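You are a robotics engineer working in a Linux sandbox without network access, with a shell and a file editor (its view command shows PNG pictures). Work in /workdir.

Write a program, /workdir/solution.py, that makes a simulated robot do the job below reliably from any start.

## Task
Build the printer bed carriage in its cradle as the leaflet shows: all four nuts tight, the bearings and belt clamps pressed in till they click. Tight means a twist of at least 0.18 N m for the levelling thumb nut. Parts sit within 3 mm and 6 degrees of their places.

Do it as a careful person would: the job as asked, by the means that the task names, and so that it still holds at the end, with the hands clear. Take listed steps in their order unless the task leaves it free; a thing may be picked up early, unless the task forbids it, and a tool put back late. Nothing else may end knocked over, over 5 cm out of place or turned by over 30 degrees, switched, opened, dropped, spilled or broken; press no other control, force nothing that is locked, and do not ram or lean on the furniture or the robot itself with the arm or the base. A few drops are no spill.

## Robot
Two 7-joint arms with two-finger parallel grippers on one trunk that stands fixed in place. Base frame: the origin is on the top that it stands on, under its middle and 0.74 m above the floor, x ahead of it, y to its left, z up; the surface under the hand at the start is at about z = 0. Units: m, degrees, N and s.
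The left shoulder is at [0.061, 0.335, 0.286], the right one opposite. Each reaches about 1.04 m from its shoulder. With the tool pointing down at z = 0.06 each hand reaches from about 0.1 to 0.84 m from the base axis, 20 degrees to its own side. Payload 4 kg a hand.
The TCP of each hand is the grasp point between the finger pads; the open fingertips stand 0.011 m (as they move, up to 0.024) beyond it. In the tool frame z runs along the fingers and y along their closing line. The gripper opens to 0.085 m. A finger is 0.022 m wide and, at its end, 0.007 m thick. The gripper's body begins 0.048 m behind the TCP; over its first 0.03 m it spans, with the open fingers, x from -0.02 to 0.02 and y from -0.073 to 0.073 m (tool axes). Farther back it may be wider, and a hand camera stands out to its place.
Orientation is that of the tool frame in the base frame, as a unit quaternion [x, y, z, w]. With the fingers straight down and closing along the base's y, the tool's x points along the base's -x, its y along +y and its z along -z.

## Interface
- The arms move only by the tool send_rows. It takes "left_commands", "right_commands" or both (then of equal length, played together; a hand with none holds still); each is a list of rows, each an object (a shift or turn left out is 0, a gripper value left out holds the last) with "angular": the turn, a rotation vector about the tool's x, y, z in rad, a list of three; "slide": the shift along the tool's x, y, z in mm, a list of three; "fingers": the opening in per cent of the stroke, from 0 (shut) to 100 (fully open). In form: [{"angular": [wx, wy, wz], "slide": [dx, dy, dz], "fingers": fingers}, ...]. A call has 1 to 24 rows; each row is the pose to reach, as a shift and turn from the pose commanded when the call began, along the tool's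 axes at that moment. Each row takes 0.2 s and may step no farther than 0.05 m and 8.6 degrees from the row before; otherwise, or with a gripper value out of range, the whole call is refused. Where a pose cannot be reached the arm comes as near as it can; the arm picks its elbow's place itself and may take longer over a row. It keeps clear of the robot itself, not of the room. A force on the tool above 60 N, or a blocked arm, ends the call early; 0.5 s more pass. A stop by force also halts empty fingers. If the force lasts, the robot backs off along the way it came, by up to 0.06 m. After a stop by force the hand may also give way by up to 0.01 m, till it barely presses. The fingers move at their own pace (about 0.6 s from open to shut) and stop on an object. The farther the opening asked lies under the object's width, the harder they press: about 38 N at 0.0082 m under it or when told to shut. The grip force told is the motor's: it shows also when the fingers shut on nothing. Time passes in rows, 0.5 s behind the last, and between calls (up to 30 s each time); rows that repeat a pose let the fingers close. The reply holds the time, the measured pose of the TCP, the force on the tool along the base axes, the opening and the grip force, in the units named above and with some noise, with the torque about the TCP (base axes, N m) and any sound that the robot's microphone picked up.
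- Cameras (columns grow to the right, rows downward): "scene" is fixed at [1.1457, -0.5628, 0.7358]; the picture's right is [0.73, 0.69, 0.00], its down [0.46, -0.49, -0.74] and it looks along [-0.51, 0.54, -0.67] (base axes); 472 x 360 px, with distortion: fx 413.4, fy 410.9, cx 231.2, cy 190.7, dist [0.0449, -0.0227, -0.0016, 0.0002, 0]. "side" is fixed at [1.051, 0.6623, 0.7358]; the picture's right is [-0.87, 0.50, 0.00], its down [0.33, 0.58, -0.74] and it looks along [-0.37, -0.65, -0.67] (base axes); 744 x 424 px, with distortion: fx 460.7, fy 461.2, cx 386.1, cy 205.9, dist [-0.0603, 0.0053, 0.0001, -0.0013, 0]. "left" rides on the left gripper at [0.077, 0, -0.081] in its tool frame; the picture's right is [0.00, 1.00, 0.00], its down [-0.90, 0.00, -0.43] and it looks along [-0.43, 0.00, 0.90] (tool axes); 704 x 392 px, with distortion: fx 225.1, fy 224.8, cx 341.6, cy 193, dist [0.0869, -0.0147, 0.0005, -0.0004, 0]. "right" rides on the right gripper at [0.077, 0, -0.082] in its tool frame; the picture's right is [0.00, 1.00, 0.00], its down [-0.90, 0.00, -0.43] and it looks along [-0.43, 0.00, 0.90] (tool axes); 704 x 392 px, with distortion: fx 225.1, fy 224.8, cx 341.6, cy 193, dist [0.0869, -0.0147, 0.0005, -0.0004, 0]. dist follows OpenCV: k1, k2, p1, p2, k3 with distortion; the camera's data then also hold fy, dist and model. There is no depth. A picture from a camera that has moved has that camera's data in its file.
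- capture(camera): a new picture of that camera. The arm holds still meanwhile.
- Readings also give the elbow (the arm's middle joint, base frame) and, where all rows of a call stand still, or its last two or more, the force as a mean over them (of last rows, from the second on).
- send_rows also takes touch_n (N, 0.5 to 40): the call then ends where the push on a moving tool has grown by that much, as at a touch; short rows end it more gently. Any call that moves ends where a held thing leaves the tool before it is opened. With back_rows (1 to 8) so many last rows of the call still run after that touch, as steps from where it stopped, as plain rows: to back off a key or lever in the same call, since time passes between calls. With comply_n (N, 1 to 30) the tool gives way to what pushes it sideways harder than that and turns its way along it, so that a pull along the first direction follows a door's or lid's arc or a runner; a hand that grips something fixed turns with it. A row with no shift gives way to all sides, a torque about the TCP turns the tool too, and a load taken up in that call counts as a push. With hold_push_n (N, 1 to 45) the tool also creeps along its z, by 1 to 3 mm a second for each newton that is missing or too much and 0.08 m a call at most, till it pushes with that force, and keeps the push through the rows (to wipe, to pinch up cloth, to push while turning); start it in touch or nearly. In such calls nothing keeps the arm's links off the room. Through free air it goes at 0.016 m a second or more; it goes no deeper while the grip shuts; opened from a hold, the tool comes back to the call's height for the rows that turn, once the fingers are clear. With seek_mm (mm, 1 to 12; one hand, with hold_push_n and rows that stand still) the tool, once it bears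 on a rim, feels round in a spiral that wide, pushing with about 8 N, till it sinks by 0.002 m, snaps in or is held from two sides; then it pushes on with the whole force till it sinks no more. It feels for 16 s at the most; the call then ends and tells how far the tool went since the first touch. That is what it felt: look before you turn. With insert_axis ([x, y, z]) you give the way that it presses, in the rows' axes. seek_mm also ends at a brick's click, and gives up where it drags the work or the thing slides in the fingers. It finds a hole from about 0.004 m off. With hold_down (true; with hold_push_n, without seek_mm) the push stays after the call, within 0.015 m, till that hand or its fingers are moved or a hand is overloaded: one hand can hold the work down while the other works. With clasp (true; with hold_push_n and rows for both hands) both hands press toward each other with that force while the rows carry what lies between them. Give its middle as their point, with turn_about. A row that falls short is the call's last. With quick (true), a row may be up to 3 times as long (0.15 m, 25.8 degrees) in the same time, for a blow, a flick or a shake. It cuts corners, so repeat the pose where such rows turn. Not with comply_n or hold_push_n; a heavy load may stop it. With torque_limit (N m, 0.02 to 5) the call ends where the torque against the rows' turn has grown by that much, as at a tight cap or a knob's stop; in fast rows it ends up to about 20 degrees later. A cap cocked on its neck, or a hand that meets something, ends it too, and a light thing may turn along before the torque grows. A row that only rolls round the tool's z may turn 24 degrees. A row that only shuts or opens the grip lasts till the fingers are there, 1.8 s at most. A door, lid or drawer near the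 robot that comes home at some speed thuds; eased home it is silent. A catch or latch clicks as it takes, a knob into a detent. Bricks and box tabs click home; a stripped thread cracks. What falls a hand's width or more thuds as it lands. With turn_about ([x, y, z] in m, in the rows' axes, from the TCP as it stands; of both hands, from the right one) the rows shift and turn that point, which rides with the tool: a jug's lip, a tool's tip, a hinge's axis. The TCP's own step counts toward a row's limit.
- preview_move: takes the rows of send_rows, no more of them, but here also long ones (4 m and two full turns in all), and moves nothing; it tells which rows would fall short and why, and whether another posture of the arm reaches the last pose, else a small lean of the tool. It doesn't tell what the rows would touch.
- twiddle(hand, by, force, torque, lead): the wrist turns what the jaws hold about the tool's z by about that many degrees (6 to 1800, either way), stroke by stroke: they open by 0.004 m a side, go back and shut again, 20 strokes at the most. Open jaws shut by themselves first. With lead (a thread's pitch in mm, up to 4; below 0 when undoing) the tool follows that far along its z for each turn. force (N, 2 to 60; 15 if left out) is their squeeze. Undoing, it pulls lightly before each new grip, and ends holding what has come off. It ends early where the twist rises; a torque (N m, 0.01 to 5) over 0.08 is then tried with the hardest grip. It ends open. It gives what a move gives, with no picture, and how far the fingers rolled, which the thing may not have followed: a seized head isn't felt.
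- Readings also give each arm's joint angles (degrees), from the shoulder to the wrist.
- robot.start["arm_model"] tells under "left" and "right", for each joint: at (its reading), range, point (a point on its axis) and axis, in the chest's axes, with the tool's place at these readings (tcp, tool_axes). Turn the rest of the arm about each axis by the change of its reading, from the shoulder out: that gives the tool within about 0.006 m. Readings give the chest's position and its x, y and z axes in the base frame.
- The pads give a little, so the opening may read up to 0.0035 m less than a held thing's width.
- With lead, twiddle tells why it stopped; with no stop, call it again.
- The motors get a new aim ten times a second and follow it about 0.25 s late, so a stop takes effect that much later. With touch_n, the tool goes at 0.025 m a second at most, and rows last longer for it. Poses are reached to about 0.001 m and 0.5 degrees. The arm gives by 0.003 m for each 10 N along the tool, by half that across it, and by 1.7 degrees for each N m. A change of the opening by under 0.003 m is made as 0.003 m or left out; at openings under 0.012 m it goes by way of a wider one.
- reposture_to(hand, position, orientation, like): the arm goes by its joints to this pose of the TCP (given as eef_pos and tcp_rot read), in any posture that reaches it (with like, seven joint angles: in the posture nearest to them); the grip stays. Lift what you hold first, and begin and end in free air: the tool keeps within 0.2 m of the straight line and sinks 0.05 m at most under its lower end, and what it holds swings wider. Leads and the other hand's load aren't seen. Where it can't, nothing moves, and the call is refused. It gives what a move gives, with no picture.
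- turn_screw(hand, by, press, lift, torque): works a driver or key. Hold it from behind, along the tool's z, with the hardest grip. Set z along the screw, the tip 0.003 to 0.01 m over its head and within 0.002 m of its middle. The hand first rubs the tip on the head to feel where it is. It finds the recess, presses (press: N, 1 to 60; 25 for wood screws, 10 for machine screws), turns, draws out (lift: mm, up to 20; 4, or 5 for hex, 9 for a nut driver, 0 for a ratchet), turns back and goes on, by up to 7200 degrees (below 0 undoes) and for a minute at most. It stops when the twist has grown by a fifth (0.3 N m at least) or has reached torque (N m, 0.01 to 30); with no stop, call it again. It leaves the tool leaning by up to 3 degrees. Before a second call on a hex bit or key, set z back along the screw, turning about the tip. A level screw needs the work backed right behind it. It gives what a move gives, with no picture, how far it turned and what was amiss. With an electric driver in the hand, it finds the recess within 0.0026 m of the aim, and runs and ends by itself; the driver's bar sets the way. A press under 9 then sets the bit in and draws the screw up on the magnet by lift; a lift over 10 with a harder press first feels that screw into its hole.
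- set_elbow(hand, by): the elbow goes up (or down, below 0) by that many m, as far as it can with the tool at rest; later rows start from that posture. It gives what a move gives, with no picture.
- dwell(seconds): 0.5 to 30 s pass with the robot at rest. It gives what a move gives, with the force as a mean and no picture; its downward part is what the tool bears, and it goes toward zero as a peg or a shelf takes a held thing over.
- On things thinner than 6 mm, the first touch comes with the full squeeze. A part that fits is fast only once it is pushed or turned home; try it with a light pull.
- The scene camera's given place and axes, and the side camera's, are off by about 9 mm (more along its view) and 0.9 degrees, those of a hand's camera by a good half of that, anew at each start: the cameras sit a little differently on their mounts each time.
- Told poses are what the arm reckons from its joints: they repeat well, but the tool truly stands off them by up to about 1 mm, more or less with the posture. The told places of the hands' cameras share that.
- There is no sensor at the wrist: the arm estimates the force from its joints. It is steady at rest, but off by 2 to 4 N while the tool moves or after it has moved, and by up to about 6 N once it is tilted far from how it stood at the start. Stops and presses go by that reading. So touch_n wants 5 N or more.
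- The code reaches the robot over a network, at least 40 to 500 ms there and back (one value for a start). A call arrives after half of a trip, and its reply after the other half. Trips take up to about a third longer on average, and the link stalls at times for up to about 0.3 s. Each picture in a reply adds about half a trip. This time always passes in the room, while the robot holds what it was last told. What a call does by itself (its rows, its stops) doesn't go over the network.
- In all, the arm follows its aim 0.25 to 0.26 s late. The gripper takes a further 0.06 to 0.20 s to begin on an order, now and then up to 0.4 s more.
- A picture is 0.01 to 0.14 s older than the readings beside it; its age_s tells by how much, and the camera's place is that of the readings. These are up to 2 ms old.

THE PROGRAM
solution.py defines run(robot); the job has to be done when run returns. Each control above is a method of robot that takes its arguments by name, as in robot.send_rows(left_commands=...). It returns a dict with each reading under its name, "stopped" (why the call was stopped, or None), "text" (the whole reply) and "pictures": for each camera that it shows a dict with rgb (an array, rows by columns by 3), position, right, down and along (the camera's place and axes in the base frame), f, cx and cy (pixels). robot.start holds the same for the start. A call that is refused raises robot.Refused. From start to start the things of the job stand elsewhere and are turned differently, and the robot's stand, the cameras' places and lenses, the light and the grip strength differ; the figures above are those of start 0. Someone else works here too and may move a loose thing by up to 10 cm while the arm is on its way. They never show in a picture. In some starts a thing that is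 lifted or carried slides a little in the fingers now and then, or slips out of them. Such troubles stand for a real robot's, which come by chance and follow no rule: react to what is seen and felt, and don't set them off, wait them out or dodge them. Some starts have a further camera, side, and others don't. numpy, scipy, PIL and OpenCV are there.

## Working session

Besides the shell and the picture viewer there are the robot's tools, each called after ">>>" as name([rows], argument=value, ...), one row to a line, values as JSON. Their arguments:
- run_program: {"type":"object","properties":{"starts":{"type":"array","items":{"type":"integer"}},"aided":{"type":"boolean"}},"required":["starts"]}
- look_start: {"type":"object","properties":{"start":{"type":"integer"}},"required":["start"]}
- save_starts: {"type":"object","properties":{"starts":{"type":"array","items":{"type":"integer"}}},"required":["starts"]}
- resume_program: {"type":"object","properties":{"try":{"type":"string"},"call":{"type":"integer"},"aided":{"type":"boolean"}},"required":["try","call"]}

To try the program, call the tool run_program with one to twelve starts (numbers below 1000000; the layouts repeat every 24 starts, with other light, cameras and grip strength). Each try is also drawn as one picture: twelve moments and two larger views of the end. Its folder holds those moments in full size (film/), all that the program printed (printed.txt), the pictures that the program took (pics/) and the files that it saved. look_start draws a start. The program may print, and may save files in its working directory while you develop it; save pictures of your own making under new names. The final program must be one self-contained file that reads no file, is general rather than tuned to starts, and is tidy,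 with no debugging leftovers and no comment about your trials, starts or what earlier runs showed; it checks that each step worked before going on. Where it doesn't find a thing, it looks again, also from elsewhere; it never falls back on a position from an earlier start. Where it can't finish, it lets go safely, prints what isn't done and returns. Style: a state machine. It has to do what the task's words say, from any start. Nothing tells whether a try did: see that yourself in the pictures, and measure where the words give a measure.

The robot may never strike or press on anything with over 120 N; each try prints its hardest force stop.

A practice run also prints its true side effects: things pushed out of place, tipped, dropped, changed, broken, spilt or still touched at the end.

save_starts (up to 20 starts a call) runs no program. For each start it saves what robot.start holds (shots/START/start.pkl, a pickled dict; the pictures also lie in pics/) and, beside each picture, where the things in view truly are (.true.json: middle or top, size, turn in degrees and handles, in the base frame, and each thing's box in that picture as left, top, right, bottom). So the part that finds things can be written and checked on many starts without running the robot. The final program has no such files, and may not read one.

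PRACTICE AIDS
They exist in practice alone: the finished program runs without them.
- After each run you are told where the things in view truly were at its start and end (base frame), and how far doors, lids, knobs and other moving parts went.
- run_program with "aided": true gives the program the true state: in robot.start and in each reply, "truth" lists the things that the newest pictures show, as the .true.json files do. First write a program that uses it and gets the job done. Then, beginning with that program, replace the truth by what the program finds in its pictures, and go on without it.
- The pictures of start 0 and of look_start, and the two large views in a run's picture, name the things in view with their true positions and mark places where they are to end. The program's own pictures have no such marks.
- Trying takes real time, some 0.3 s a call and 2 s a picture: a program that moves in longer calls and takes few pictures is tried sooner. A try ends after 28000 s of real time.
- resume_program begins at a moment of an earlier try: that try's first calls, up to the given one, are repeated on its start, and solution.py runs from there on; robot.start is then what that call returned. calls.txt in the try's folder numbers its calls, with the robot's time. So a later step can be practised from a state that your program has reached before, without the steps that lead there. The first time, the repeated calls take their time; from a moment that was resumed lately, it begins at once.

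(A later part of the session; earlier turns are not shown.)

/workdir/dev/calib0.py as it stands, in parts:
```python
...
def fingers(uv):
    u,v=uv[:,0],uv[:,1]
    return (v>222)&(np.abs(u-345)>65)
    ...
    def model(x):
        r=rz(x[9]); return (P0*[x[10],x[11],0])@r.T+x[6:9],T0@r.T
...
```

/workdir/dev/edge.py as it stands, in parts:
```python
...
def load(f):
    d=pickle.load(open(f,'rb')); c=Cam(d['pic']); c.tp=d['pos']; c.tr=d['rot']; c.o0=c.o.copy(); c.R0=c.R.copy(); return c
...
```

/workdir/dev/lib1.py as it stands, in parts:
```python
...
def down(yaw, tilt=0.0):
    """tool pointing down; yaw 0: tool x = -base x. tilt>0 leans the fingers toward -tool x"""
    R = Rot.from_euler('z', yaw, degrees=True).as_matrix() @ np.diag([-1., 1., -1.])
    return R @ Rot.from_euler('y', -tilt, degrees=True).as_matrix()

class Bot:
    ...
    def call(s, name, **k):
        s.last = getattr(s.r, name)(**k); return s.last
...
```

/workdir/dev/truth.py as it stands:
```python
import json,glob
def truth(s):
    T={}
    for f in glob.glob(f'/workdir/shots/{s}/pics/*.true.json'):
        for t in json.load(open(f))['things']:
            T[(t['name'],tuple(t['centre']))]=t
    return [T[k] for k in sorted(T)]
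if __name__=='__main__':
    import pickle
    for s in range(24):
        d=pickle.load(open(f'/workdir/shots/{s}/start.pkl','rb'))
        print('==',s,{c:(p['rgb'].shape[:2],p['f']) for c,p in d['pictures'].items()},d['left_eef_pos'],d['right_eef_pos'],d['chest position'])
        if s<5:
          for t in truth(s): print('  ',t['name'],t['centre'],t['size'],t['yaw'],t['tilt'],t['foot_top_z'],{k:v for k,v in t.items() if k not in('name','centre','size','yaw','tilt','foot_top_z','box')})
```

View /workdir/v/b.png

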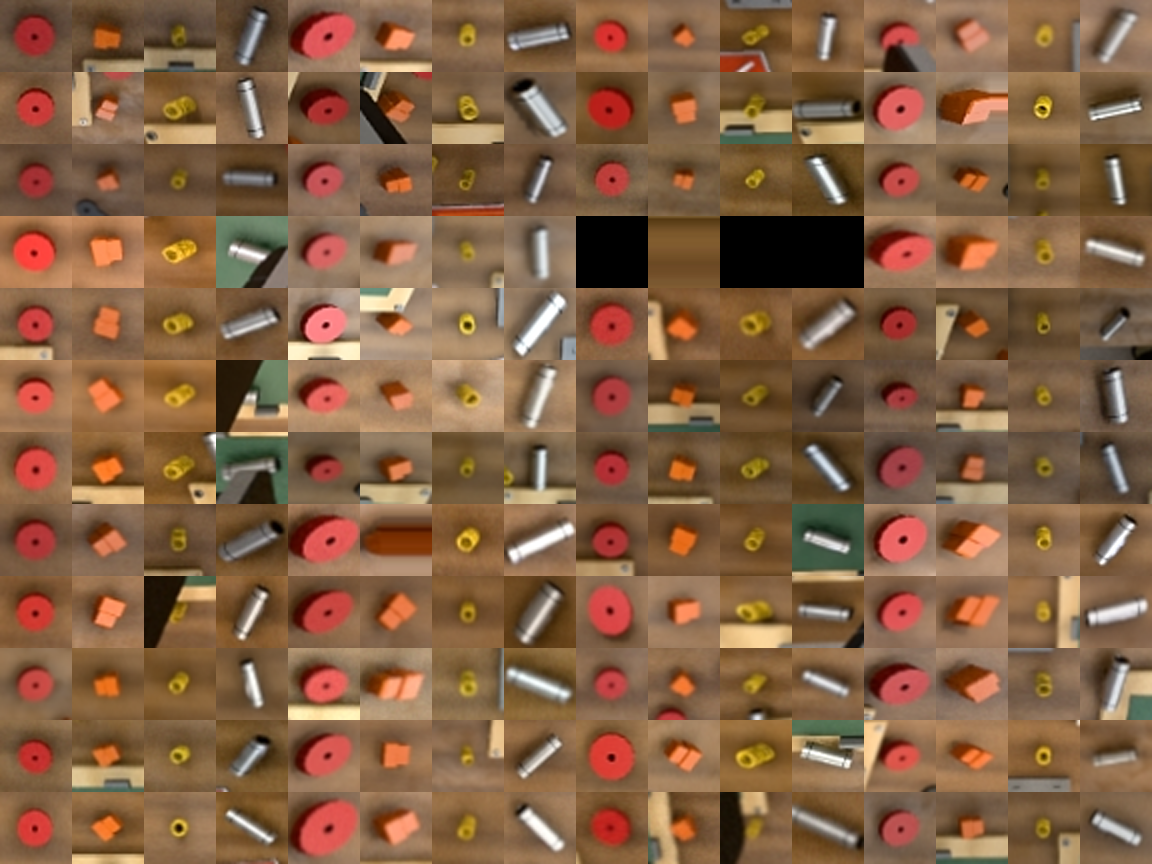

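```bash
cd /workdir; mkdir -p src; cat > src/a_geometry.py <<'E'
"""Builds the printer bed carriage in its cradle.

Order of work, as on the leaflet: bed, springs, carriage plate, thumb nuts, bearings, belt clamps.
Lengths are in metres and angles in radians; part drawings are given in millimetres.
A pose is a 4 x 4 matrix in the base frame unless said otherwise.
"""
from collections import namedtuple
from itertools import product

import cv2
import numpy as np
from scipy.optimize import least_squares
from scipy.spatial.transform import Rotation

MM = 0.001
DEG = np.pi / 180
X, Y, Z = np.eye(3)


class Trouble(Exception):
    """A step did not go as planned."""


# ---------------------------------------------------------------- geometry

def pose(position=(0, 0, 0), turn=(0, 0, 0)):
    matrix = np.eye(4)
    matrix[:3, :3] = Rotation.from_rotvec(turn).as_matrix()
    matrix[:3, 3] = position
    return matrix


def shift(x=0.0, y=0.0, z=0.0):
    return pose((x, y, z))


def spin(axis, angle):
    return pose(turn=axis * angle)


def inverse(matrix):
    return np.linalg.inv(matrix)


def carry(matrix, points):
    return np.asarray(points) @ matrix[:3, :3].T + matrix[:3, 3]


def turn_of(matrix):
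    return Rotation.from_matrix(matrix[:3, :3]).as_rotvec()


def yaw_of(matrix):
    return np.arctan2(matrix[1, 0], matrix[0, 0])


def tilt_of(matrix):
    return np.arccos(np.clip(matrix[2, 2], -1, 1))


def norm(vectors):
    return np.linalg.norm(vectors, axis=-1)


def apart(first, second):
    """Level distance between two poses."""
    return norm(first[:2, 3] - second[:2, 3])


def between(first, second, share):
    blend = first @ pose(turn=share * turn_of(inverse(first) @ second))
    blend[:3, 3] = first[:3, 3] + share * (second[:3, 3] - first[:3, 3])
    return blend


def raised(matrix, height):
    return shift(z=height) @ matrix


def pointing(heading, lean):
    """The tool pointing down, its camera toward the heading and its fingers leaning that way."""
    return spin(Z, heading) @ spin(Y, -lean) @ spin(X, np.pi)


def block(x0, x1, y0, y1, z0, z1):
    """Corners of a box drawn in millimetres."""
    return np.array(list(product((x0, x1), (y0, y1), (z0, z1)))) * MM


def rod(x, y, z0, z1, radius, sides=24):
    """Corners of an upright cylinder drawn in millimetres."""
    angles = np.arange(sides) * 2 * np.pi / sides
    return np.array([(x + radius * np.cos(a), y + radius * np.sin(a), z) for z in (z0, z1) for a in angles]) * MM


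class Obstacles:
    """Boxes and balls that the arm has to keep off."""

    def __init__(self):
        self.frames, self.halves = [], []
        self.balls = np.zeros((0, 4))

    def add(self, place, solids):
        for solid in solids:
            low, high = solid.min(0), solid.max(0)
            self.frames.append(inverse(place @ pose((low + high) / 2))[:3])
            self.halves.append((high - low) / 2)

    def add_balls(self, balls):
        self.balls = np.vstack([self.balls, balls])

    def clearance(self, balls):
        """The least gap between any of these balls (x, y, z, radius) and the obstacles or the bench."""
        centres, radii = balls[:, :3], balls[:, 3]
        gaps = [(centres[:, 2] - radii).min()]
        if self.frames:
            frames = np.array(self.frames)
            beyond = np.abs(centres @ frames[:, :, :3].transpose(0, 2, 1) + frames[:, None, :, 3])
            beyond -= np.array(self.halves)[:, None]
            gaps.append((norm(np.maximum(beyond, 0)) + np.minimum(beyond.max(-1), 0) - radii).min())
        if len(self.balls):
            gaps.append((norm(centres - self.balls[:, None, :3]) - self.balls[:, 3:] - radii).min())
        return min(gaps)


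E
cat > src/b_robot.py <<'E'
# ---------------------------------------------------------------- the robot's build

STROKE = 0.085
PAD_HALF_WIDTH = 0.011
PAD_THICKNESS = 0.007
PAD_LENGTH = 0.0375
CAMERA_AT = np.array([0.077, 0.0, -0.081])
CAMERA_LOOKS = np.array([-0.43, 0.0, 0.903])
CAMERA_DOWN = np.array([-0.903, 0.0, -0.43])
HAND_BALLS = np.array([(0, 22, -69, 21), (0, -22, -69, 21), (0, 0, -105, 39), (0, 0, -140, 43), (0, 0, -180, 48),
                       (0, 0, -225, 52), (0, 0, -268, 58), (0, 0, -310, 68), (82, 0, -92, 30),
                       (50, 0, -120, 24), (50, 0, -168, 34)]) * MM

# For each joint: the range that may be used and the range that is comfortable, in degrees.
JOINT_USABLE = np.array([(-165, 165), (-20, 110), (-1, 1), (17, 141), (-140, 140), (14, 112), (-163, 163)]) * DEG
JOINT_EASY = np.array([(-120, 120), (0, 80), (-1, 1), (45, 125), (-50, 50), (35, 95), (-100, 100)]) * DEG
JOINT_STRAIN = np.array([0.3, 1.0, 0.0, 12.0, 0.6, 7.0, 1.0])


def reach_of_fingers(opening):
    """How far the fingertips stand beyond the TCP; the pads swing on links as they shut."""
    link, open_offset = 0.05715, 0.0376
    offset = open_offset - (STROKE - opening) / 2
    return 0.0105 + np.sqrt(link ** 2 - offset ** 2) - np.sqrt(link ** 2 - open_offset ** 2)


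def hand_balls(opening):
    """The hand as balls (x, y, z, radius) in the tool frame; the pads are a lattice of points."""
    tip, half = reach_of_fingers(opening), opening / 2
    finger = [(x, half + y, tip - z, 0.0) for x in np.linspace(-PAD_HALF_WIDTH, PAD_HALF_WIDTH, 6)
              for y in (0, PAD_THICKNESS / 2, PAD_THICKNESS) for z in (0, 0.005, 0.011, 0.018)]
    finger += [(0, half + 0.007, tip - 0.018, 0.007), (0, half + 0.009, tip - 0.032, 0.011),
               (0, half + 0.013, tip - 0.050, 0.017), (0, 0.5 * half + 0.031, -0.066, 0.021)]
    finger = np.array(finger)
    return np.vstack([finger, finger * (1, -1, 1, 1), HAND_BALLS])


def finger_solids(opening):
    """The fingers as they hide things from the hand's camera, in the tool frame."""
    tip, half = reach_of_fingers(opening) / MM, opening / 2 / MM
    pad = block(-11, 11, half, half + 7, tip - 38, tip - 1)
    holder = np.vstack([block(-7, 7, half, half + 13, tip - 12, tip - 11),
                        block(-13, 13, half + 2, half + 20, tip - 50, tip - 42)])
    links = np.vstack([block(-19, 19, half + 2, half + 24, tip - 44, tip - 42), block(-20, 20, 8, 80, -62, -60),
                       block(-15, 15, half + 20, half + 44, tip - 56, tip - 48)])
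    palm = block(-25, 25, 0, 40, -70, -51)
    return [solid * (1, side, 1) for solid in (pad, holder, links, palm) for side in (1, -1)]


def moved_balls(matrix, balls):
    return np.column_stack([carry(matrix, balls[:, :3]), balls[:, 3]])


class Kinematics:
    """One arm's joints, with a closed solution for the posture that has the elbow straight up."""

    def __init__(self, model, readings):
        chest = pose(readings["chest position"])
        chest[:3, :3] = np.array(readings["chest axes"]).T
        self.points = carry(chest, model["point"])
        self.axes = np.array(model["axis"]) @ chest[:3, :3].T
        self.axes /= norm(self.axes)[:, None]
        self.tool = chest @ pose(model["tcp"], Rotation.from_matrix(np.array(model["tool_axes"]).T).as_rotvec())
        self.points, self.axes, self.tool = self.forward(-np.radians(model["at"]))
        self.signs = np.sign(self.axes[:, 1] + self.axes[:, 2])
        self.shoulder = np.append(self.points[0, :2], self.points[1, 2])
        self.upper_arm, self.forearm, self.hand = np.diff(np.append(self.points[1::2, 2], self.tool[2, 3]))

    def forward(self, joints):
        """Points on the joints, their axes and the tool's pose."""
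        motion = np.eye(4)
        points, axes = [], []
        for point, axis, step in zip(self.points, self.axes,
                                     Rotation.from_rotvec(self.axes * joints[:, None]).as_matrix()):
            points.append(carry(motion, point))
            axes.append(motion[:3, :3] @ axis)
            motion[:3, 3] += motion[:3, :3] @ (point - step @ point)
            motion[:3, :3] = motion[:3, :3] @ step
        return np.array(points), np.array(axes), motion @ self.tool

    def solve(self, poses):
        """Joint angles and strain for each pose; the strain is infinite for a pose out of reach."""
        poses = np.reshape(poses, (-1, 4, 4))
        wrist = poses[:, :3, 3] - self.hand * poses[:, :3, 2] - self.shoulder
        swing = np.arctan2(wrist[:, 1], wrist[:, 0])
        cosine = (norm(wrist) ** 2 - self.upper_arm ** 2 - self.forearm ** 2) / (2 * self.upper_arm * self.forearm)
        elbow = np.arccos(np.clip(cosine, -1, 1))
        lift = np.arctan2(norm(wrist[:, :2]), wrist[:, 2]) - np.arctan2(
            self.forearm * np.sin(elbow), self.upper_arm + self.forearm * np.cos(elbow))
        forearm = Rotation.from_euler("ZY", np.column_stack([swing, lift + elbow])).as_matrix()
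        rest = forearm.transpose(0, 2, 1) @ poses[:, :3, :3] @ self.tool[:3, :3].T
        joints = np.column_stack([swing, lift, 0 * lift, elbow, np.arctan2(rest[:, 1, 2], rest[:, 0, 2]),
                                  np.arccos(np.clip(rest[:, 2, 2], -1, 1)), np.arctan2(rest[:, 2, 1], -rest[:, 2, 0])])
        strain = (joints - np.clip(joints, *JOINT_EASY.T)) ** 2 @ JOINT_STRAIN
        strain[(joints != np.clip(joints, *JOINT_USABLE.T)).any(1)] = np.inf
        return joints * self.signs, strain

    def link_balls(self, joints):
        """Upper arm and forearm as balls, and the tool's pose."""
        points, _, tool = self.forward(joints)
        shoulder, elbow, wrist = points[1::2]
        centres = [shoulder + share * (elbow - shoulder) for share in np.linspace(0.3, 1, 6)]
        centres += [elbow + share * (wrist - elbow) for share in np.linspace(0.2, 0.8, 4)]
        return np.column_stack([centres, np.full(len(centres), 0.062)]), tool


E
cat > src/c_view.py <<'E'
# ---------------------------------------------------------------- pictures

class View:
    """A picture with its camera's pose; `screens` are solids in front of it, such as the fingers."""

    def __init__(self, picture, correction=np.eye(4), gains=np.ones(3)):
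        self.raw = picture["rgb"]
        self.gains = gains
        axes = np.column_stack([picture["right"], picture["down"], picture["along"]])
        self.told = pose(picture["position"], Rotation.from_matrix(axes).as_rotvec())
        self.correct(correction)
        self.focal = np.array([picture["f"], picture.get("fy", picture["f"])], float)
        self.centre = np.array([picture["cx"], picture["cy"]], float)
        self.distortion = np.array(picture.get("dist", np.zeros(5)), float)
        self.size = np.array(self.raw.shape[1::-1])
        self.tool = None
        self.screens = []

    def correct(self, correction):
        self.pose = self.told @ correction
        self.eye = self.pose[:3, 3]

    @property
    def rgb(self):
        return (self.raw * self.gains).astype(np.float32)

    def flatten(self, points):
        """Where the points would show without the lens's distortion, per unit of focal length."""
        local = (np.asarray(points) - self.eye) @ self.pose[:3, :3]
        return local[..., :2] / np.maximum(local[..., 2:], 0.002)

    def project(self, points):
        flat = self.flatten(points)
        x, y = flat[..., 0], flat[..., 1]
        k1, k2, p1, p2, k3 = self.distortion
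        square = np.minimum(x * x + y * y, 3.0)
        radial = 1 + square * (k1 + square * (k2 + square * k3))
        bent = np.stack([x * radial + 2 * p1 * x * y + p2 * (square + 2 * np.minimum(x * x, 3.0)),
                         y * radial + 2 * p2 * x * y + p1 * (square + 2 * np.minimum(y * y, 3.0))], -1)
        return bent * self.focal + self.centre

    def inside(self, pixels, margin=0):
        return ((pixels >= margin) & (pixels <= self.size - 1 - margin)).all(-1)

    def paint(self, solids):
        """A mask of the pixels that these convex solids cover."""
        mask = np.zeros(self.raw.shape[:2], np.uint8)
        for solid in solids:
            ring = solid[cv2.convexHull(self.flatten(solid).astype(np.float32), returnPoints=False)[:, 0]]
            shares = np.linspace(0, 1, 4, endpoint=False)[:, None]
            ring = (ring[:, None] + shares * (np.roll(ring, -1, 0) - ring)[:, None]).reshape(-1, 3)
            corners = np.clip(self.project(ring), -3000, 3000)
            cv2.fillPoly(mask, [np.round(corners * 16).astype(np.int32)], 1, shift=4)
        return mask > 0

    def clear(self):
        """A mask of the pixels that no screen hides."""
        return cv2.dilate(self.paint(self.screens).astype(np.uint8), np.ones((5, 5), np.uint8)) == 0


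class Chart:
    """A level grid over the bench, on which pictures are laid out as if seen from straight above."""

    def __init__(self, middle, half_size, cell, height):
        self.cell, self.height = cell, height
        self.origin = np.asarray(middle[:2]) - half_size
        xs, ys = (np.arange(int(2 * half / cell) + 1) * cell for half in np.broadcast_to(half_size, 2))
        self.points = np.stack(np.broadcast_arrays(self.origin[0] + xs[:, None], self.origin[1] + ys, height), -1)

    def lay_out(self, view, image):
        """The image on the grid, and a mask of the cells that the view shows."""
        pixels = view.project(self.points).astype(np.float32)
        shown = cv2.remap(view.clear().astype(np.uint8), pixels, None, cv2.INTER_NEAREST) > 0
        return cv2.remap(image, pixels, None, cv2.INTER_LINEAR), shown

    def patches(self, mask, least_area):
        """The connected patches of a mask, each as the level coordinates of its cells."""
        count, labels, stats, _ = cv2.connectedComponentsWithStats(mask.astype(np.uint8))
        return [self.points[labels == k][:, :2] for k in range(1, count)
                if stats[k, cv2.CC_STAT_AREA] * self.cell ** 2 >= least_area]


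def bounding_rectangle(points):
    """Middle, length, width and direction of the least rectangle round some level points."""
    middle, (length, width), angle = cv2.minAreaRect((points / MM).astype(np.float32))
    if width > length:
        length, width, angle = width, length, angle + 90
    return np.array(middle) * MM, length * MM, width * MM, angle * DEG


def soft(value, low, high):
    """0 at `low` and beyond, rising to 1 at `high` and beyond."""
    return np.clip((value - low) / (high - low), 0, 1)


E
cat > src/f_arm.py <<'E'
# ---------------------------------------------------------------- moving an arm

class Arm:
    """Commands and readings of one arm."""

    def __init__(self, station, hand):
        self.station, self.hand = station, hand
        start = station.robot.start
        self.kinematics = Kinematics(start["arm_model"][hand], start)
        self.mount = inverse(self.tool) @ View(start["pictures"][hand]).told
        self.correction = np.eye(4)
        self.gains = np.ones(3)
        self.cradle = None
        self.load = np.zeros((0, 4))

    def reading(self, name):
        return np.array(self.station.readings[f"{self.hand}_{name}"], float)

    @property
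    def tool(self):
        return pose(self.reading("eef_pos"), Rotation.from_quat(self.reading("tcp_rot")).as_rotvec())

    @property
    def joints(self):
        return np.radians(self.reading("joint angles"))

    @property
    def opening(self):
        return float(np.clip(self.reading("width"), 0, STROKE))

    def balls(self, joints, hand):
        links, tool = self.kinematics.link_balls(joints)
        return np.vstack([links, moved_balls(tool, hand)])

    def hand_and_load(self):
        return np.vstack([hand_balls(self.opening), self.load])

    def capture(self):
        view = View(self.station.robot.capture(camera=self.hand)["pictures"][self.hand], self.correction, self.gains)
        return self.attach(view)

    def attach(self, view):
        view.tool = view.told @ inverse(self.mount)
        view.screens = [carry(view.tool, solid) for solid in finger_solids(self.opening)]
        return view

    def send(self, poses, fingers=None, **options):
        """One call through these poses; gives the reason for a stop, if any."""
        rows = []
        back = inverse(self.tool)
        for target in poses:
            step = back @ target
            rows.append({"slide": (step[:3, 3] / MM).tolist(), "angular": turn_of(step).tolist()})
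            if fingers is not None:
                rows[-1]["fingers"] = float(np.clip(100 * fingers / STROKE, 0, 100))
        return self.station.call("send_rows", **{f"{self.hand}_commands": rows}, **options)["stopped"]

    def follow(self, path, stride=0.035, **options):
        """Goes through the poses of a path, in rows that are short enough; gives the reason for a stop."""
        rows = [self.tool]
        for target in path:
            first, step = rows[-1], inverse(rows[-1]) @ target
            count = int(max(norm(step[:3, 3]) / stride, norm(turn_of(step)) / (7.5 * DEG))) + 1
            rows += [between(first, target, (k + 1) / count) for k in range(count)]
        rows = rows[1:]
        while rows:
            stopped = self.send(rows[:22], **options)
            rows = rows[22:]
            if stopped:
                return stopped
            if rows:
                return self.follow(rows, stride, **options) if self.near(rows[0], 0.06) else "fell short"
        return None

    def near(self, target, distance, angle=np.pi):
        step = inverse(self.tool) @ target
        return norm(step[:3, 3]) <= distance and norm(turn_of(step)) <= angle

    def go(self, *path, stride=0.035):
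        """Follows a path through free air."""
        stopped = self.follow(path, stride)
        if stopped or not self.near(path[-1], 0.006, 3 * DEG):
            raise Trouble(f"the {self.hand} arm did not arrive: {stopped or 'it fell short'}")

    def settle(self, target):
        """Takes the tool the last bit of the way to a pose."""
        self.go(target, stride=0.01)
        for _ in range(3):
            if self.near(target, 0.2 * MM, 0.15 * DEG):
                break
            self.go(target)

    def set_fingers(self, opening):
        self.send([self.tool], fingers=opening)

    def rest(self, seconds=0.5):
        self.station.call("dwell", seconds=seconds)

    def fits(self, target, obstacles, hand, margin):
        """Whether the arm can stand with its tool at this pose."""
        joints, strain = self.kinematics.solve(target)
        return (np.isfinite(strain[0]) and obstacles.clearance(moved_balls(target, hand)) >= margin
                and obstacles.clearance(self.kinematics.link_balls(joints[0])[0]) >= margin)

    def lifted(self, tool, hand, height):
        """A pose over this one with all of the hand above a height, drawn in or out where reach asks for it."""
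        rise = max(height - (carry(tool, hand[:, :3])[:, 2] - hand[:, 3]).min(), 0.0)
        inward = np.append(self.kinematics.shoulder[:2] - tool[:2, 3], 0)
        for pull in sorted(np.arange(-0.1, 0.21, 0.01), key=abs):
            target = pose(rise * Z + pull * inward / norm(inward)) @ tool
            if np.isfinite(self.kinematics.solve(target)[1][0]):
                return target
        return None

    def route(self, target, obstacles):
        """A clear path to a pose: up, over by way of the joints, and down."""
        hand, here = self.hand_and_load(), self.tool
        least = min(obstacles.clearance(moved_balls(end, hand)) for end in (here, target))
        for height, bow in product((0.0, 0.07, 0.1, 0.14, 0.2, 0.3), (0.0, 0.12)):
            ends = [self.lifted(end, hand, height) for end in (here, target)]
            if any(end is None for end in ends):
                continue
            first, last = self.kinematics.solve(ends)[0]
            count = int(max(np.abs(last - first).max() / (5 * DEG), norm(ends[1][:3, 3] - ends[0][:3, 3]) / 0.02)) + 1
            over = [self.kinematics.forward(first + share * (last - first))[2] for share in np.arange(1, count) / count]
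            over = [raised(step, bow * np.sin(np.pi * (k + 1) / count)) for k, step in enumerate(over)]
            ramps = [between(low, high, share) for low, high in zip((here, target), ends) for share in (0.3, 0.6, 1)]
            margin = 0.012 if height else min(0.012, least - MM)
            if (all(self.fits(step, obstacles, hand, max(margin, 0.004)) for step in over)
                    and all(self.fits(step, obstacles, hand, min(0.004, least - MM)) for step in ramps)):
                return [ends[0], *over, ends[1], target]
        raise Trouble(f"the {self.hand} arm has no clear way")

    def travel(self, target, obstacles):
        self.go(*self.route(target, obstacles))
        if abs(self.joints[2]) > 12 * DEG and obstacles.clearance(moved_balls(target, self.hand_and_load())) > 0.012:
            self.take_posture(target)

    def take_posture(self, target):
        """Goes by the joints to the posture with the elbow up."""
        reply = self.station.call("reposture_to", hand=self.hand, position=target[:3, 3].tolist(),
                                  orientation=Rotation.from_matrix(target[:3, :3]).as_quat().tolist(),
                                  like=np.degrees(self.kinematics.solve(target)[0][0]).tolist())
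        if reply["stopped"]:
            raise Trouble(f"the {self.hand} arm did not arrive: {reply['stopped']}")

    def sweep_clearance(self, target, obstacles):
        """The least gap on the way that take_posture would go."""
        first, last = self.joints, self.kinematics.solve(target)[0][0]
        hand = self.hand_and_load()
        return min(obstacles.clearance(self.balls(first + share * (last - first), hand))
                   for share in np.linspace(0.05, 1, 20))


E
cat > dev/t_start.py <<'E'
import sys,pickle,glob
exec(''.join(open(f).read() for f in sorted(glob.glob('/workdir/src/[abc]_*.py'))))
from truth import truth
ims=[]
for s in range(24):
    d=pickle.load(open(f'/workdir/shots/{s}/start.pkl','rb'))
    if s in(0,7,17,9):
        ch=Chart((0.45,-0.1 if s!=7 else -0.5),np.array([0.6,0.85]),0.004,0)
        ims.append(np.hstack([ch.lay_out(View(p),p['rgb'])[0] for p in d['pictures'].values()]))
cv2.imwrite('/workdir/v/a.png',np.vstack(ims)[:,:,::-1])
E
cd dev; python3 t_start.py
```

```text
(no output)
```

View /workdir/v/a.png

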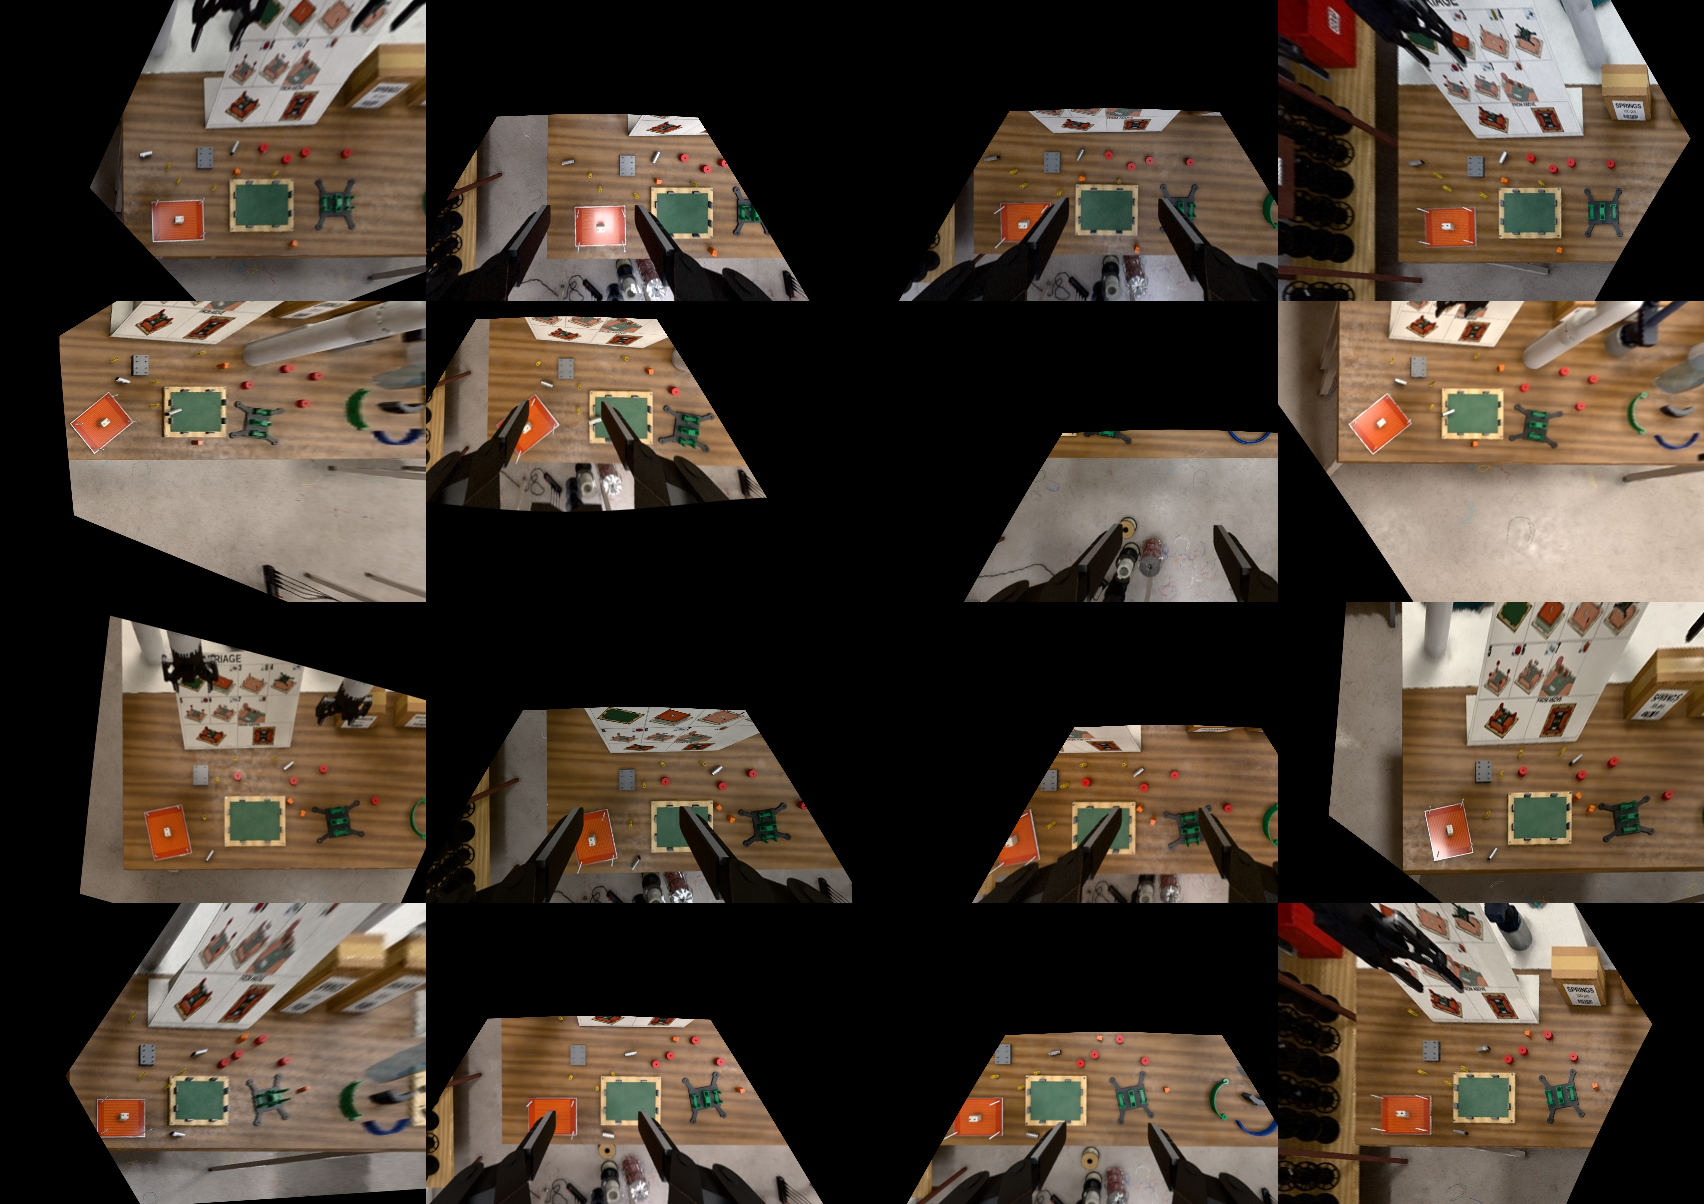

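```bash
cd /workdir; cat > src/d_fit.py <<'E'
# ---------------------------------------------------------------- fitting drawings to pictures

def match(chart, evidence, wanted, unwanted, yaws):
    """The place where the evidence fills the wanted shapes and avoids the others; gives its pose and score."""
    half = int(max(norm(solid[:, :2]).max() for solid in wanted + unwanted) / chart.cell) + 1
    best = (np.eye(4), -np.inf)
    for yaw in yaws:
        masks = np.zeros((2, 2 * half + 1, 2 * half + 1), np.float32)
        for mask, solids in zip(masks, (wanted, unwanted)):
            for solid in solids:
                corners = carry(spin(Z, yaw), solid)[:, 1::-1] / chart.cell + half
                cv2.fillConvexPoly(mask, cv2.convexHull(np.round(corners * 16).astype(np.int32)), 1, shift=4)
        masks[1] *= 1 - masks[0]
        kernel = masks[0] / masks[0].sum() - masks[1] / masks[1].sum()
        scores = cv2.filter2D(evidence.astype(np.float32), -1, kernel, borderType=cv2.BORDER_CONSTANT)
        cell = np.unravel_index(scores.argmax(), scores.shape)
        if scores[cell] > best[1]:
            best = (shift(*chart.points[cell][:2]) @ spin(Z, yaw), float(scores[cell]))
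    return best


def outline(view, solids, screens, spacing=2.5):
    """Points on the visible outline of a group of convex solids, and the outward directions in the picture."""
    hulls = []
    for solid in [*solids, *screens]:
        flat = view.flatten(solid) * view.focal[0]
        order = cv2.convexHull(flat.astype(np.float32), returnPoints=False)[:, 0]
        sides = np.roll(flat[order], -1, 0) - flat[order]
        lengths = np.maximum(norm(sides), 1e-6)
        hulls.append((solid[order], flat[order], sides[:, ::-1] * (1, -1) / lengths[:, None], lengths))
    points, normals = [], []
    for index, (ring, _, outward, lengths) in enumerate(hulls[:len(solids)]):
        ends = np.cumsum(lengths)
        along = np.arange(spacing / 2, ends[-1], max(spacing, ends[-1] / 400))
        side = np.searchsorted(ends, along)
        shares = 1 - (ends[side] - along) / lengths[side]
        samples = ring[side] + shares[:, None] * (np.roll(ring, -1, 0) - ring)[side]
        probes = view.flatten(samples) * view.focal[0] + 1.5 * outward[side]
        keep = view.inside(view.project(samples), 6)
        for other, (_, corners, walls, _) in enumerate(hulls):
            if other != index:
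                keep &= (probes @ walls.T - (corners * walls).sum(1)).max(1) > (1.0 if other < len(solids) else 2.5)
        points.append(samples[keep])
        normals.append(outward[side][keep])
    return np.vstack(points), np.vstack(normals)


def sample_across(image, pixels, normals, steps):
    """The image along short lines through the pixels, averaged over a narrow band."""
    lines = pixels[:, None] + steps[:, None] * normals[:, None]
    sideways = normals[:, None, ::-1] * (1, -1)
    return np.mean([cv2.remap(image, (lines + side * sideways).astype(np.float32), None, cv2.INTER_LINEAR,
                              borderMode=cv2.BORDER_REPLICATE) for side in (-0.8, 0, 0.8)], 0)


def find_edges(light, likeness, pixels, normals, reach):
    """Where a colour ends along each normal, to a fraction of a pixel, and whether it clearly ends there."""
    steps = np.arange(-reach - 1.5, reach + 1.6, 0.5)
    profile = sample_across(likeness, pixels, normals, steps)
    drops = (profile[:, :-6] - profile[:, 6:]) * (1 - 0.25 * (steps[3:-3] / reach) ** 2)
    edges = pixels + steps[3:-3][drops.argmax(1), None] * normals
    found = drops.max(1) > 0.3
    window = np.arange(-2.25, 2.3, 0.5)
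    for _ in range(2):
        colours = sample_across(light, edges, normals, window)
        inner, outer = colours[:, :1], colours[:, -1:]
        share = ((colours - outer) * (inner - outer)).sum(-1) / (((inner - outer) ** 2).sum(-1) + 1e-9)
        edges = edges + np.clip(0.5 * share.sum(1) - 2.5, -1, 1)[:, None] * normals
    return edges, found


def measure_outline(view, layers, place, reach, cache):
    """Pairs points of a drawing with the edges in the picture: points, normals, edges and the share found."""
    if view not in cache:
        rgb = view.rgb
        cache[view] = ((rgb / 255) ** GAMMA, [layer.colour(rgb) for layer in layers])
    light, likenesses = cache[view]
    pairs, expected = [np.zeros((0, 7))], 0
    for layer, likeness in zip(layers, likenesses):
        points, normals = outline(view, [carry(place, solid) for solid in layer.solids],
                                  [carry(place, solid) for solid in layer.screens] + view.screens)
        if len(points):
            edges, found = find_edges(light, likeness, view.project(points), normals, reach)
            pairs.append(np.hstack([carry(inverse(place), points), normals, edges])[found])
            expected += len(points)
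    pairs = np.vstack(pairs)
    return pairs[:, :3], pairs[:, 3:5], pairs[:, 5:], expected


GAMMA = 1.0
Layer = namedtuple("Layer", "colour solids screens", defaults=((),))
Fit = namedtuple("Fit", "pose support count")


def fit(views, layers, guess, spread, reaches=(6, 4, 2, 2), frame=np.eye(4)):
    """Moves a drawing till its outline lies on the edges in the pictures.

    `spread` tells how far the guess may be off along and about the axes of `frame`, a pose on the part.
    The support is the share of the outline that ends up on an edge.
    """
    def placed(change):
        return guess @ frame @ pose(change[:3] * spread[:3], change[3:] * spread[3:]) @ inverse(frame)

    def misses(change):
        place = placed(change)
        return np.concatenate([((view.project(carry(place, points)) - edges) * normals).sum(1)
                               for view, (points, normals, edges, _) in zip(views, pairs)])

    change, cache, spread = np.zeros(6), {}, np.asarray(spread, float)
    for reach in reaches:
        pairs = [measure_outline(view, layers, placed(change), reach, cache) for view in views]
        if sum(len(pair[0]) for pair in pairs) < 6:
            return Fit(guess, 0.0, 0)
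        for scale in (reach / 2, reach / 4, max(reach / 8, 0.5), max(reach / 8, 0.5)):
            miss = misses(change)
            slopes = np.column_stack([(misses(change + 0.01 * step) - miss) / 0.01 for step in np.eye(6)])
            weighted = slopes.T / (1 + (miss / scale) ** 2)
            change = change - np.linalg.solve(weighted @ slopes + np.eye(6), weighted @ miss + change)
    count = int((np.abs(misses(change)) < 1.0).sum())
    return Fit(placed(change), count / sum(pair[3] for pair in pairs), count)


def calibrate(views, cradle):
    """Finds how a hand's camera sits on its mount from views of the cradle's mat; gives that and the cradle."""
    def unpack(values):
        return pose(values[:3] * MM, values[3:6] * DEG), cradle @ pose((*values[6:8] * MM, 0), Z * values[8] * DEG)

    def misses(values):
        correction, place = unpack(values)
        for view in views:
            view.correct(correction)
        return np.concatenate([((view.project(carry(place, points)) - edges) * normals).sum(1) + values[9]
                               for view, (points, normals, edges, _) in zip(views, pairs)] + [0.05 * values])

    values, cache = np.zeros(10), {}
    for reach in (16, 10, 5, 3, 2):
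        pairs = [measure_outline(view, MAT, unpack(values)[1], reach, cache) for view in views]
        values = least_squares(misses, values, loss="soft_l1", f_scale=0.3).x
        support = (np.abs(misses(values)) < 0.8).sum() / (sum(pair[3] for pair in pairs) + 10)
    print("calib", np.round(values, 2), support, np.std(misses(values)))
    if support < 0.6:
        raise Trouble("the cradle's mat does not show clearly")
    return unpack(values)


E
cat > src/e_parts.py <<'E'
# ---------------------------------------------------------------- colours

def hue_and_chroma(rgb):
    """Hue in degrees (-180 to 180), saturation and value."""
    hue, saturation, value = np.moveaxis(cv2.cvtColor(rgb, cv2.COLOR_RGB2HSV), -1, 0)
    return (hue + 180) % 360 - 180, saturation, value


def green(rgb):
    red, middle, blue = np.moveaxis(rgb, -1, 0)
    return soft((middle - red) / (middle + 20), 0.02, 0.16) * soft((middle - blue) / (middle + 20), -0.1, 0.0)


def white(rgb):
    _, saturation, value = hue_and_chroma(rgb)
    return soft(saturation, 0.32, 0.2) * soft(value / np.median(value), 0.8, 1.1)


# ---------------------------------------------------------------- drawings

CORNERS = list(product((1, -1), repeat=2))
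MAT_TOP = 0.010
STOPS = ([block(sx * 37, sx * 63, sy * 79, sy * 88, 0, 20) for sx, sy in CORNERS]
         + [block(sx * 101, sx * 110, sy * 25, sy * 51, 0, 20) for sx, sy in CORNERS])
BOARD = block(-122, 122, -100, 100, 0, 10)
MAT = [Layer(green, [block(-100, 100, -78, 78, 9.9, 10)], STOPS)]

# The leaflet's frame is the middle of its foot line, with x toward the reader.
LEAFLET = [block(-195, -step * 17, -215, 215, step * 33.5, step * 33.5 + 33.5) for step in range(8)]
STOCK_ROW = block(-250, -65, -1000, 1000, 0, 100)


def overlay(chart, views, colour):
    """How much each cell of a chart has a colour, as a mean over the views that show it."""
    laid = [chart.lay_out(view, colour(view.rgb)) for view in views]
    return sum(image * shown for image, shown in laid) / np.maximum(sum(shown for _, shown in laid), 1)


def find_cradle(views):
    chart = Chart((0.3, 0.0), np.array([0.8, 1.2]), 0.005, MAT_TOP)
    place, score = match(chart, overlay(chart, views, green), MAT[0].solids, [BOARD], np.arange(0, 180, 6) * DEG)
    return place if score > 0.45 else None


def find_leaflet(views, cradle):
    chart = Chart(cradle[:2, 3] - (0.3, 0), np.array([0.16, 0.6]), 0.003, 0.0)
    place, score = match(chart, overlay(chart, views, white), [block(-15, 0, -210, 210, 0, 0)],
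                         [block(0, 15, -210, 210, 0, 0), block(-15, 15, -280, 280, 0, 0)], np.arange(-20, 21, 2) * DEG)
    return place if score > 0.4 else None


E
cat > dev/t_start.py <<'E'
import sys,pickle,glob,time
exec(''.join(open(f).read() for f in sorted(glob.glob('/workdir/src/[a-e]_*.py'))))
from truth import truth
np.set_printoptions(precision=3,suppress=True)
cr=pickle.load(open('cradles.pkl','rb'))
for s in range(24):
  d=pickle.load(open(f'/workdir/shots/{s}/start.pkl','rb')); o=[]
  for cams in (('left','right','scene','side'),('left','right','scene')):
    vs=[]
    for n in cams:
        v=View(d['pictures'][n]); vs.append(v)
        if n in('left','right'):
            T=pose(d[n+'_eef_pos'],Rotation.from_quat(d[n+'_tcp_rot']).as_rotvec()); v.screens=[carry(T,x) for x in finger_solids(0.085)]
    t0=time.time()
    c=find_cradle(vs); l=find_leaflet(vs,c)
    lt=[t for t in truth(s) if t['name']=='leaflet'][0]; a=np.radians(lt['yaw']-90); f=np.array(lt['centre'][:2])+0.0965*np.array([np.cos(a),np.sin(a)])
    o+=[np.round((c[:2,3]-cr[s][:2])*1e3),round(yaw_of(c)/DEG),None if l is None else (np.round((l[:2,3]-f)*1e3),round((yaw_of(l)-a)/DEG)),'|']
  print(s,*o,'%.1f'%(time.time()-t0))
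E
cd dev; python3 t_start.py
```

```text
0 [ 0. -1.] 90 None | [-10.   4.] 90 (array([-35.,  29.]), -1) | 0.3
1 [10. -5.] 90 (array([-5.,  3.]), 0) | [10. -5.] 90 (array([-5.,  3.]), 0) | 0.3
2 [-1.  0.] 90 (array([-1., -0.]), 0) | [4. 0.] 90 (array([ 1., -0.]), 0) | 0.3
3 [9. 0.] 90 (array([5., 7.]), 1) | [14.  0.] 90 (array([10., -2.]), -1) | 0.3
4 [ -1. -12.] 90 (array([-1.,  3.]), 1) | [-1. -7.] 90 (array([ 2., 17.]), 1) | 0.3
5 [8. 3.] 90 (array([-8., -0.]), -1) | [13.  3.] 90 (array([ -45., -135.]), -19) | 0.3
6 [-0.  4.] 90 (array([3., 0.]), 0) | [-0. -6.] 90 (array([ 6., -4.]), 0) | 0.3
7 [-2. -4.] 90 (array([8., 9.]), 0) | [-2. -4.] 90 (array([ 68., 525.]), 18) | 0.3
8 [ 2. -4.] 90 (array([-2.,  2.]), 0) | [2. 1.] 90 (array([-2.,  1.]), 0) | 0.3
9 [ 3. -9.] 96 None | [ 13. -14.] 90 (array([-1., -9.]), -1) | 0.3
10 [3. 5.] 90 (array([ 3., -1.]), 1) | [ 3. -5.] 90 (array([  9., -11.]), -1) | 0.3
11 [5. 2.] 90 (array([-7.,  4.]), 0) | [-0. -3.] 90 (array([-8.,  2.]), 0) | 0.3
12 [ 1. -1.] 90 (array([ 4., -7.]), 0) | [ 1. -6.] 90 (array([ 4., -6.]), 0) | 0.3
13 [-0. -1.] 90 (array([-5., -2.]), -1) | [-0.  4.] 90 (array([-2., -0.]), -1) | 0.3
14 [-7. -1.] 90 (array([-3., -4.]), -1) | [-2. -1.] 96 (array([-1., -4.]), -1) | 0.3
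15 [-4. -6.] 90 (array([14.,  8.]), 1) | [0. 4.] 90 (array([13.,  9.]), 1) | 0.3
16 [4. 0.] 90 (array([-1., -4.]), -1) | [4. 0.] 90 (array([ 2., -1.]), -1) | 0.3
17 [0. 4.] 90 (array([ 4., -7.]), -2) | [ 5. -6.] 90 (array([ 6., -8.]), -2) | 0.3
18 [1. 2.] 90 None | [-9.  7.] 90 (array([-3.,  0.]), 0) | 0.3
19 [-2. -1.] 90 (array([-1.,  6.]), 0) | [ 3. -1.] 90 (array([ 1., 15.]), 0) | 0.3
20 [-0. -2.] 90 (array([ -4., -22.]), -2) | [-0. -2.] 90 (array([-7., -4.]), 0) | 0.3
21 [ 7. -0.] 90 (array([-0., -1.]), 1) | [ 7. -0.] 90 (array([-0., -1.]), 1) | 0.3
22 [3. 0.] 90 (array([-7., -3.]), 1) | [  3. -15.] 90 (array([-40., -72.]), -15) | 0.3
23 [2. 1.] 90 (array([-7., -6.]), 0) | [2. 1.] 90 (array([-1., -6.]), 0) | 0.3
```

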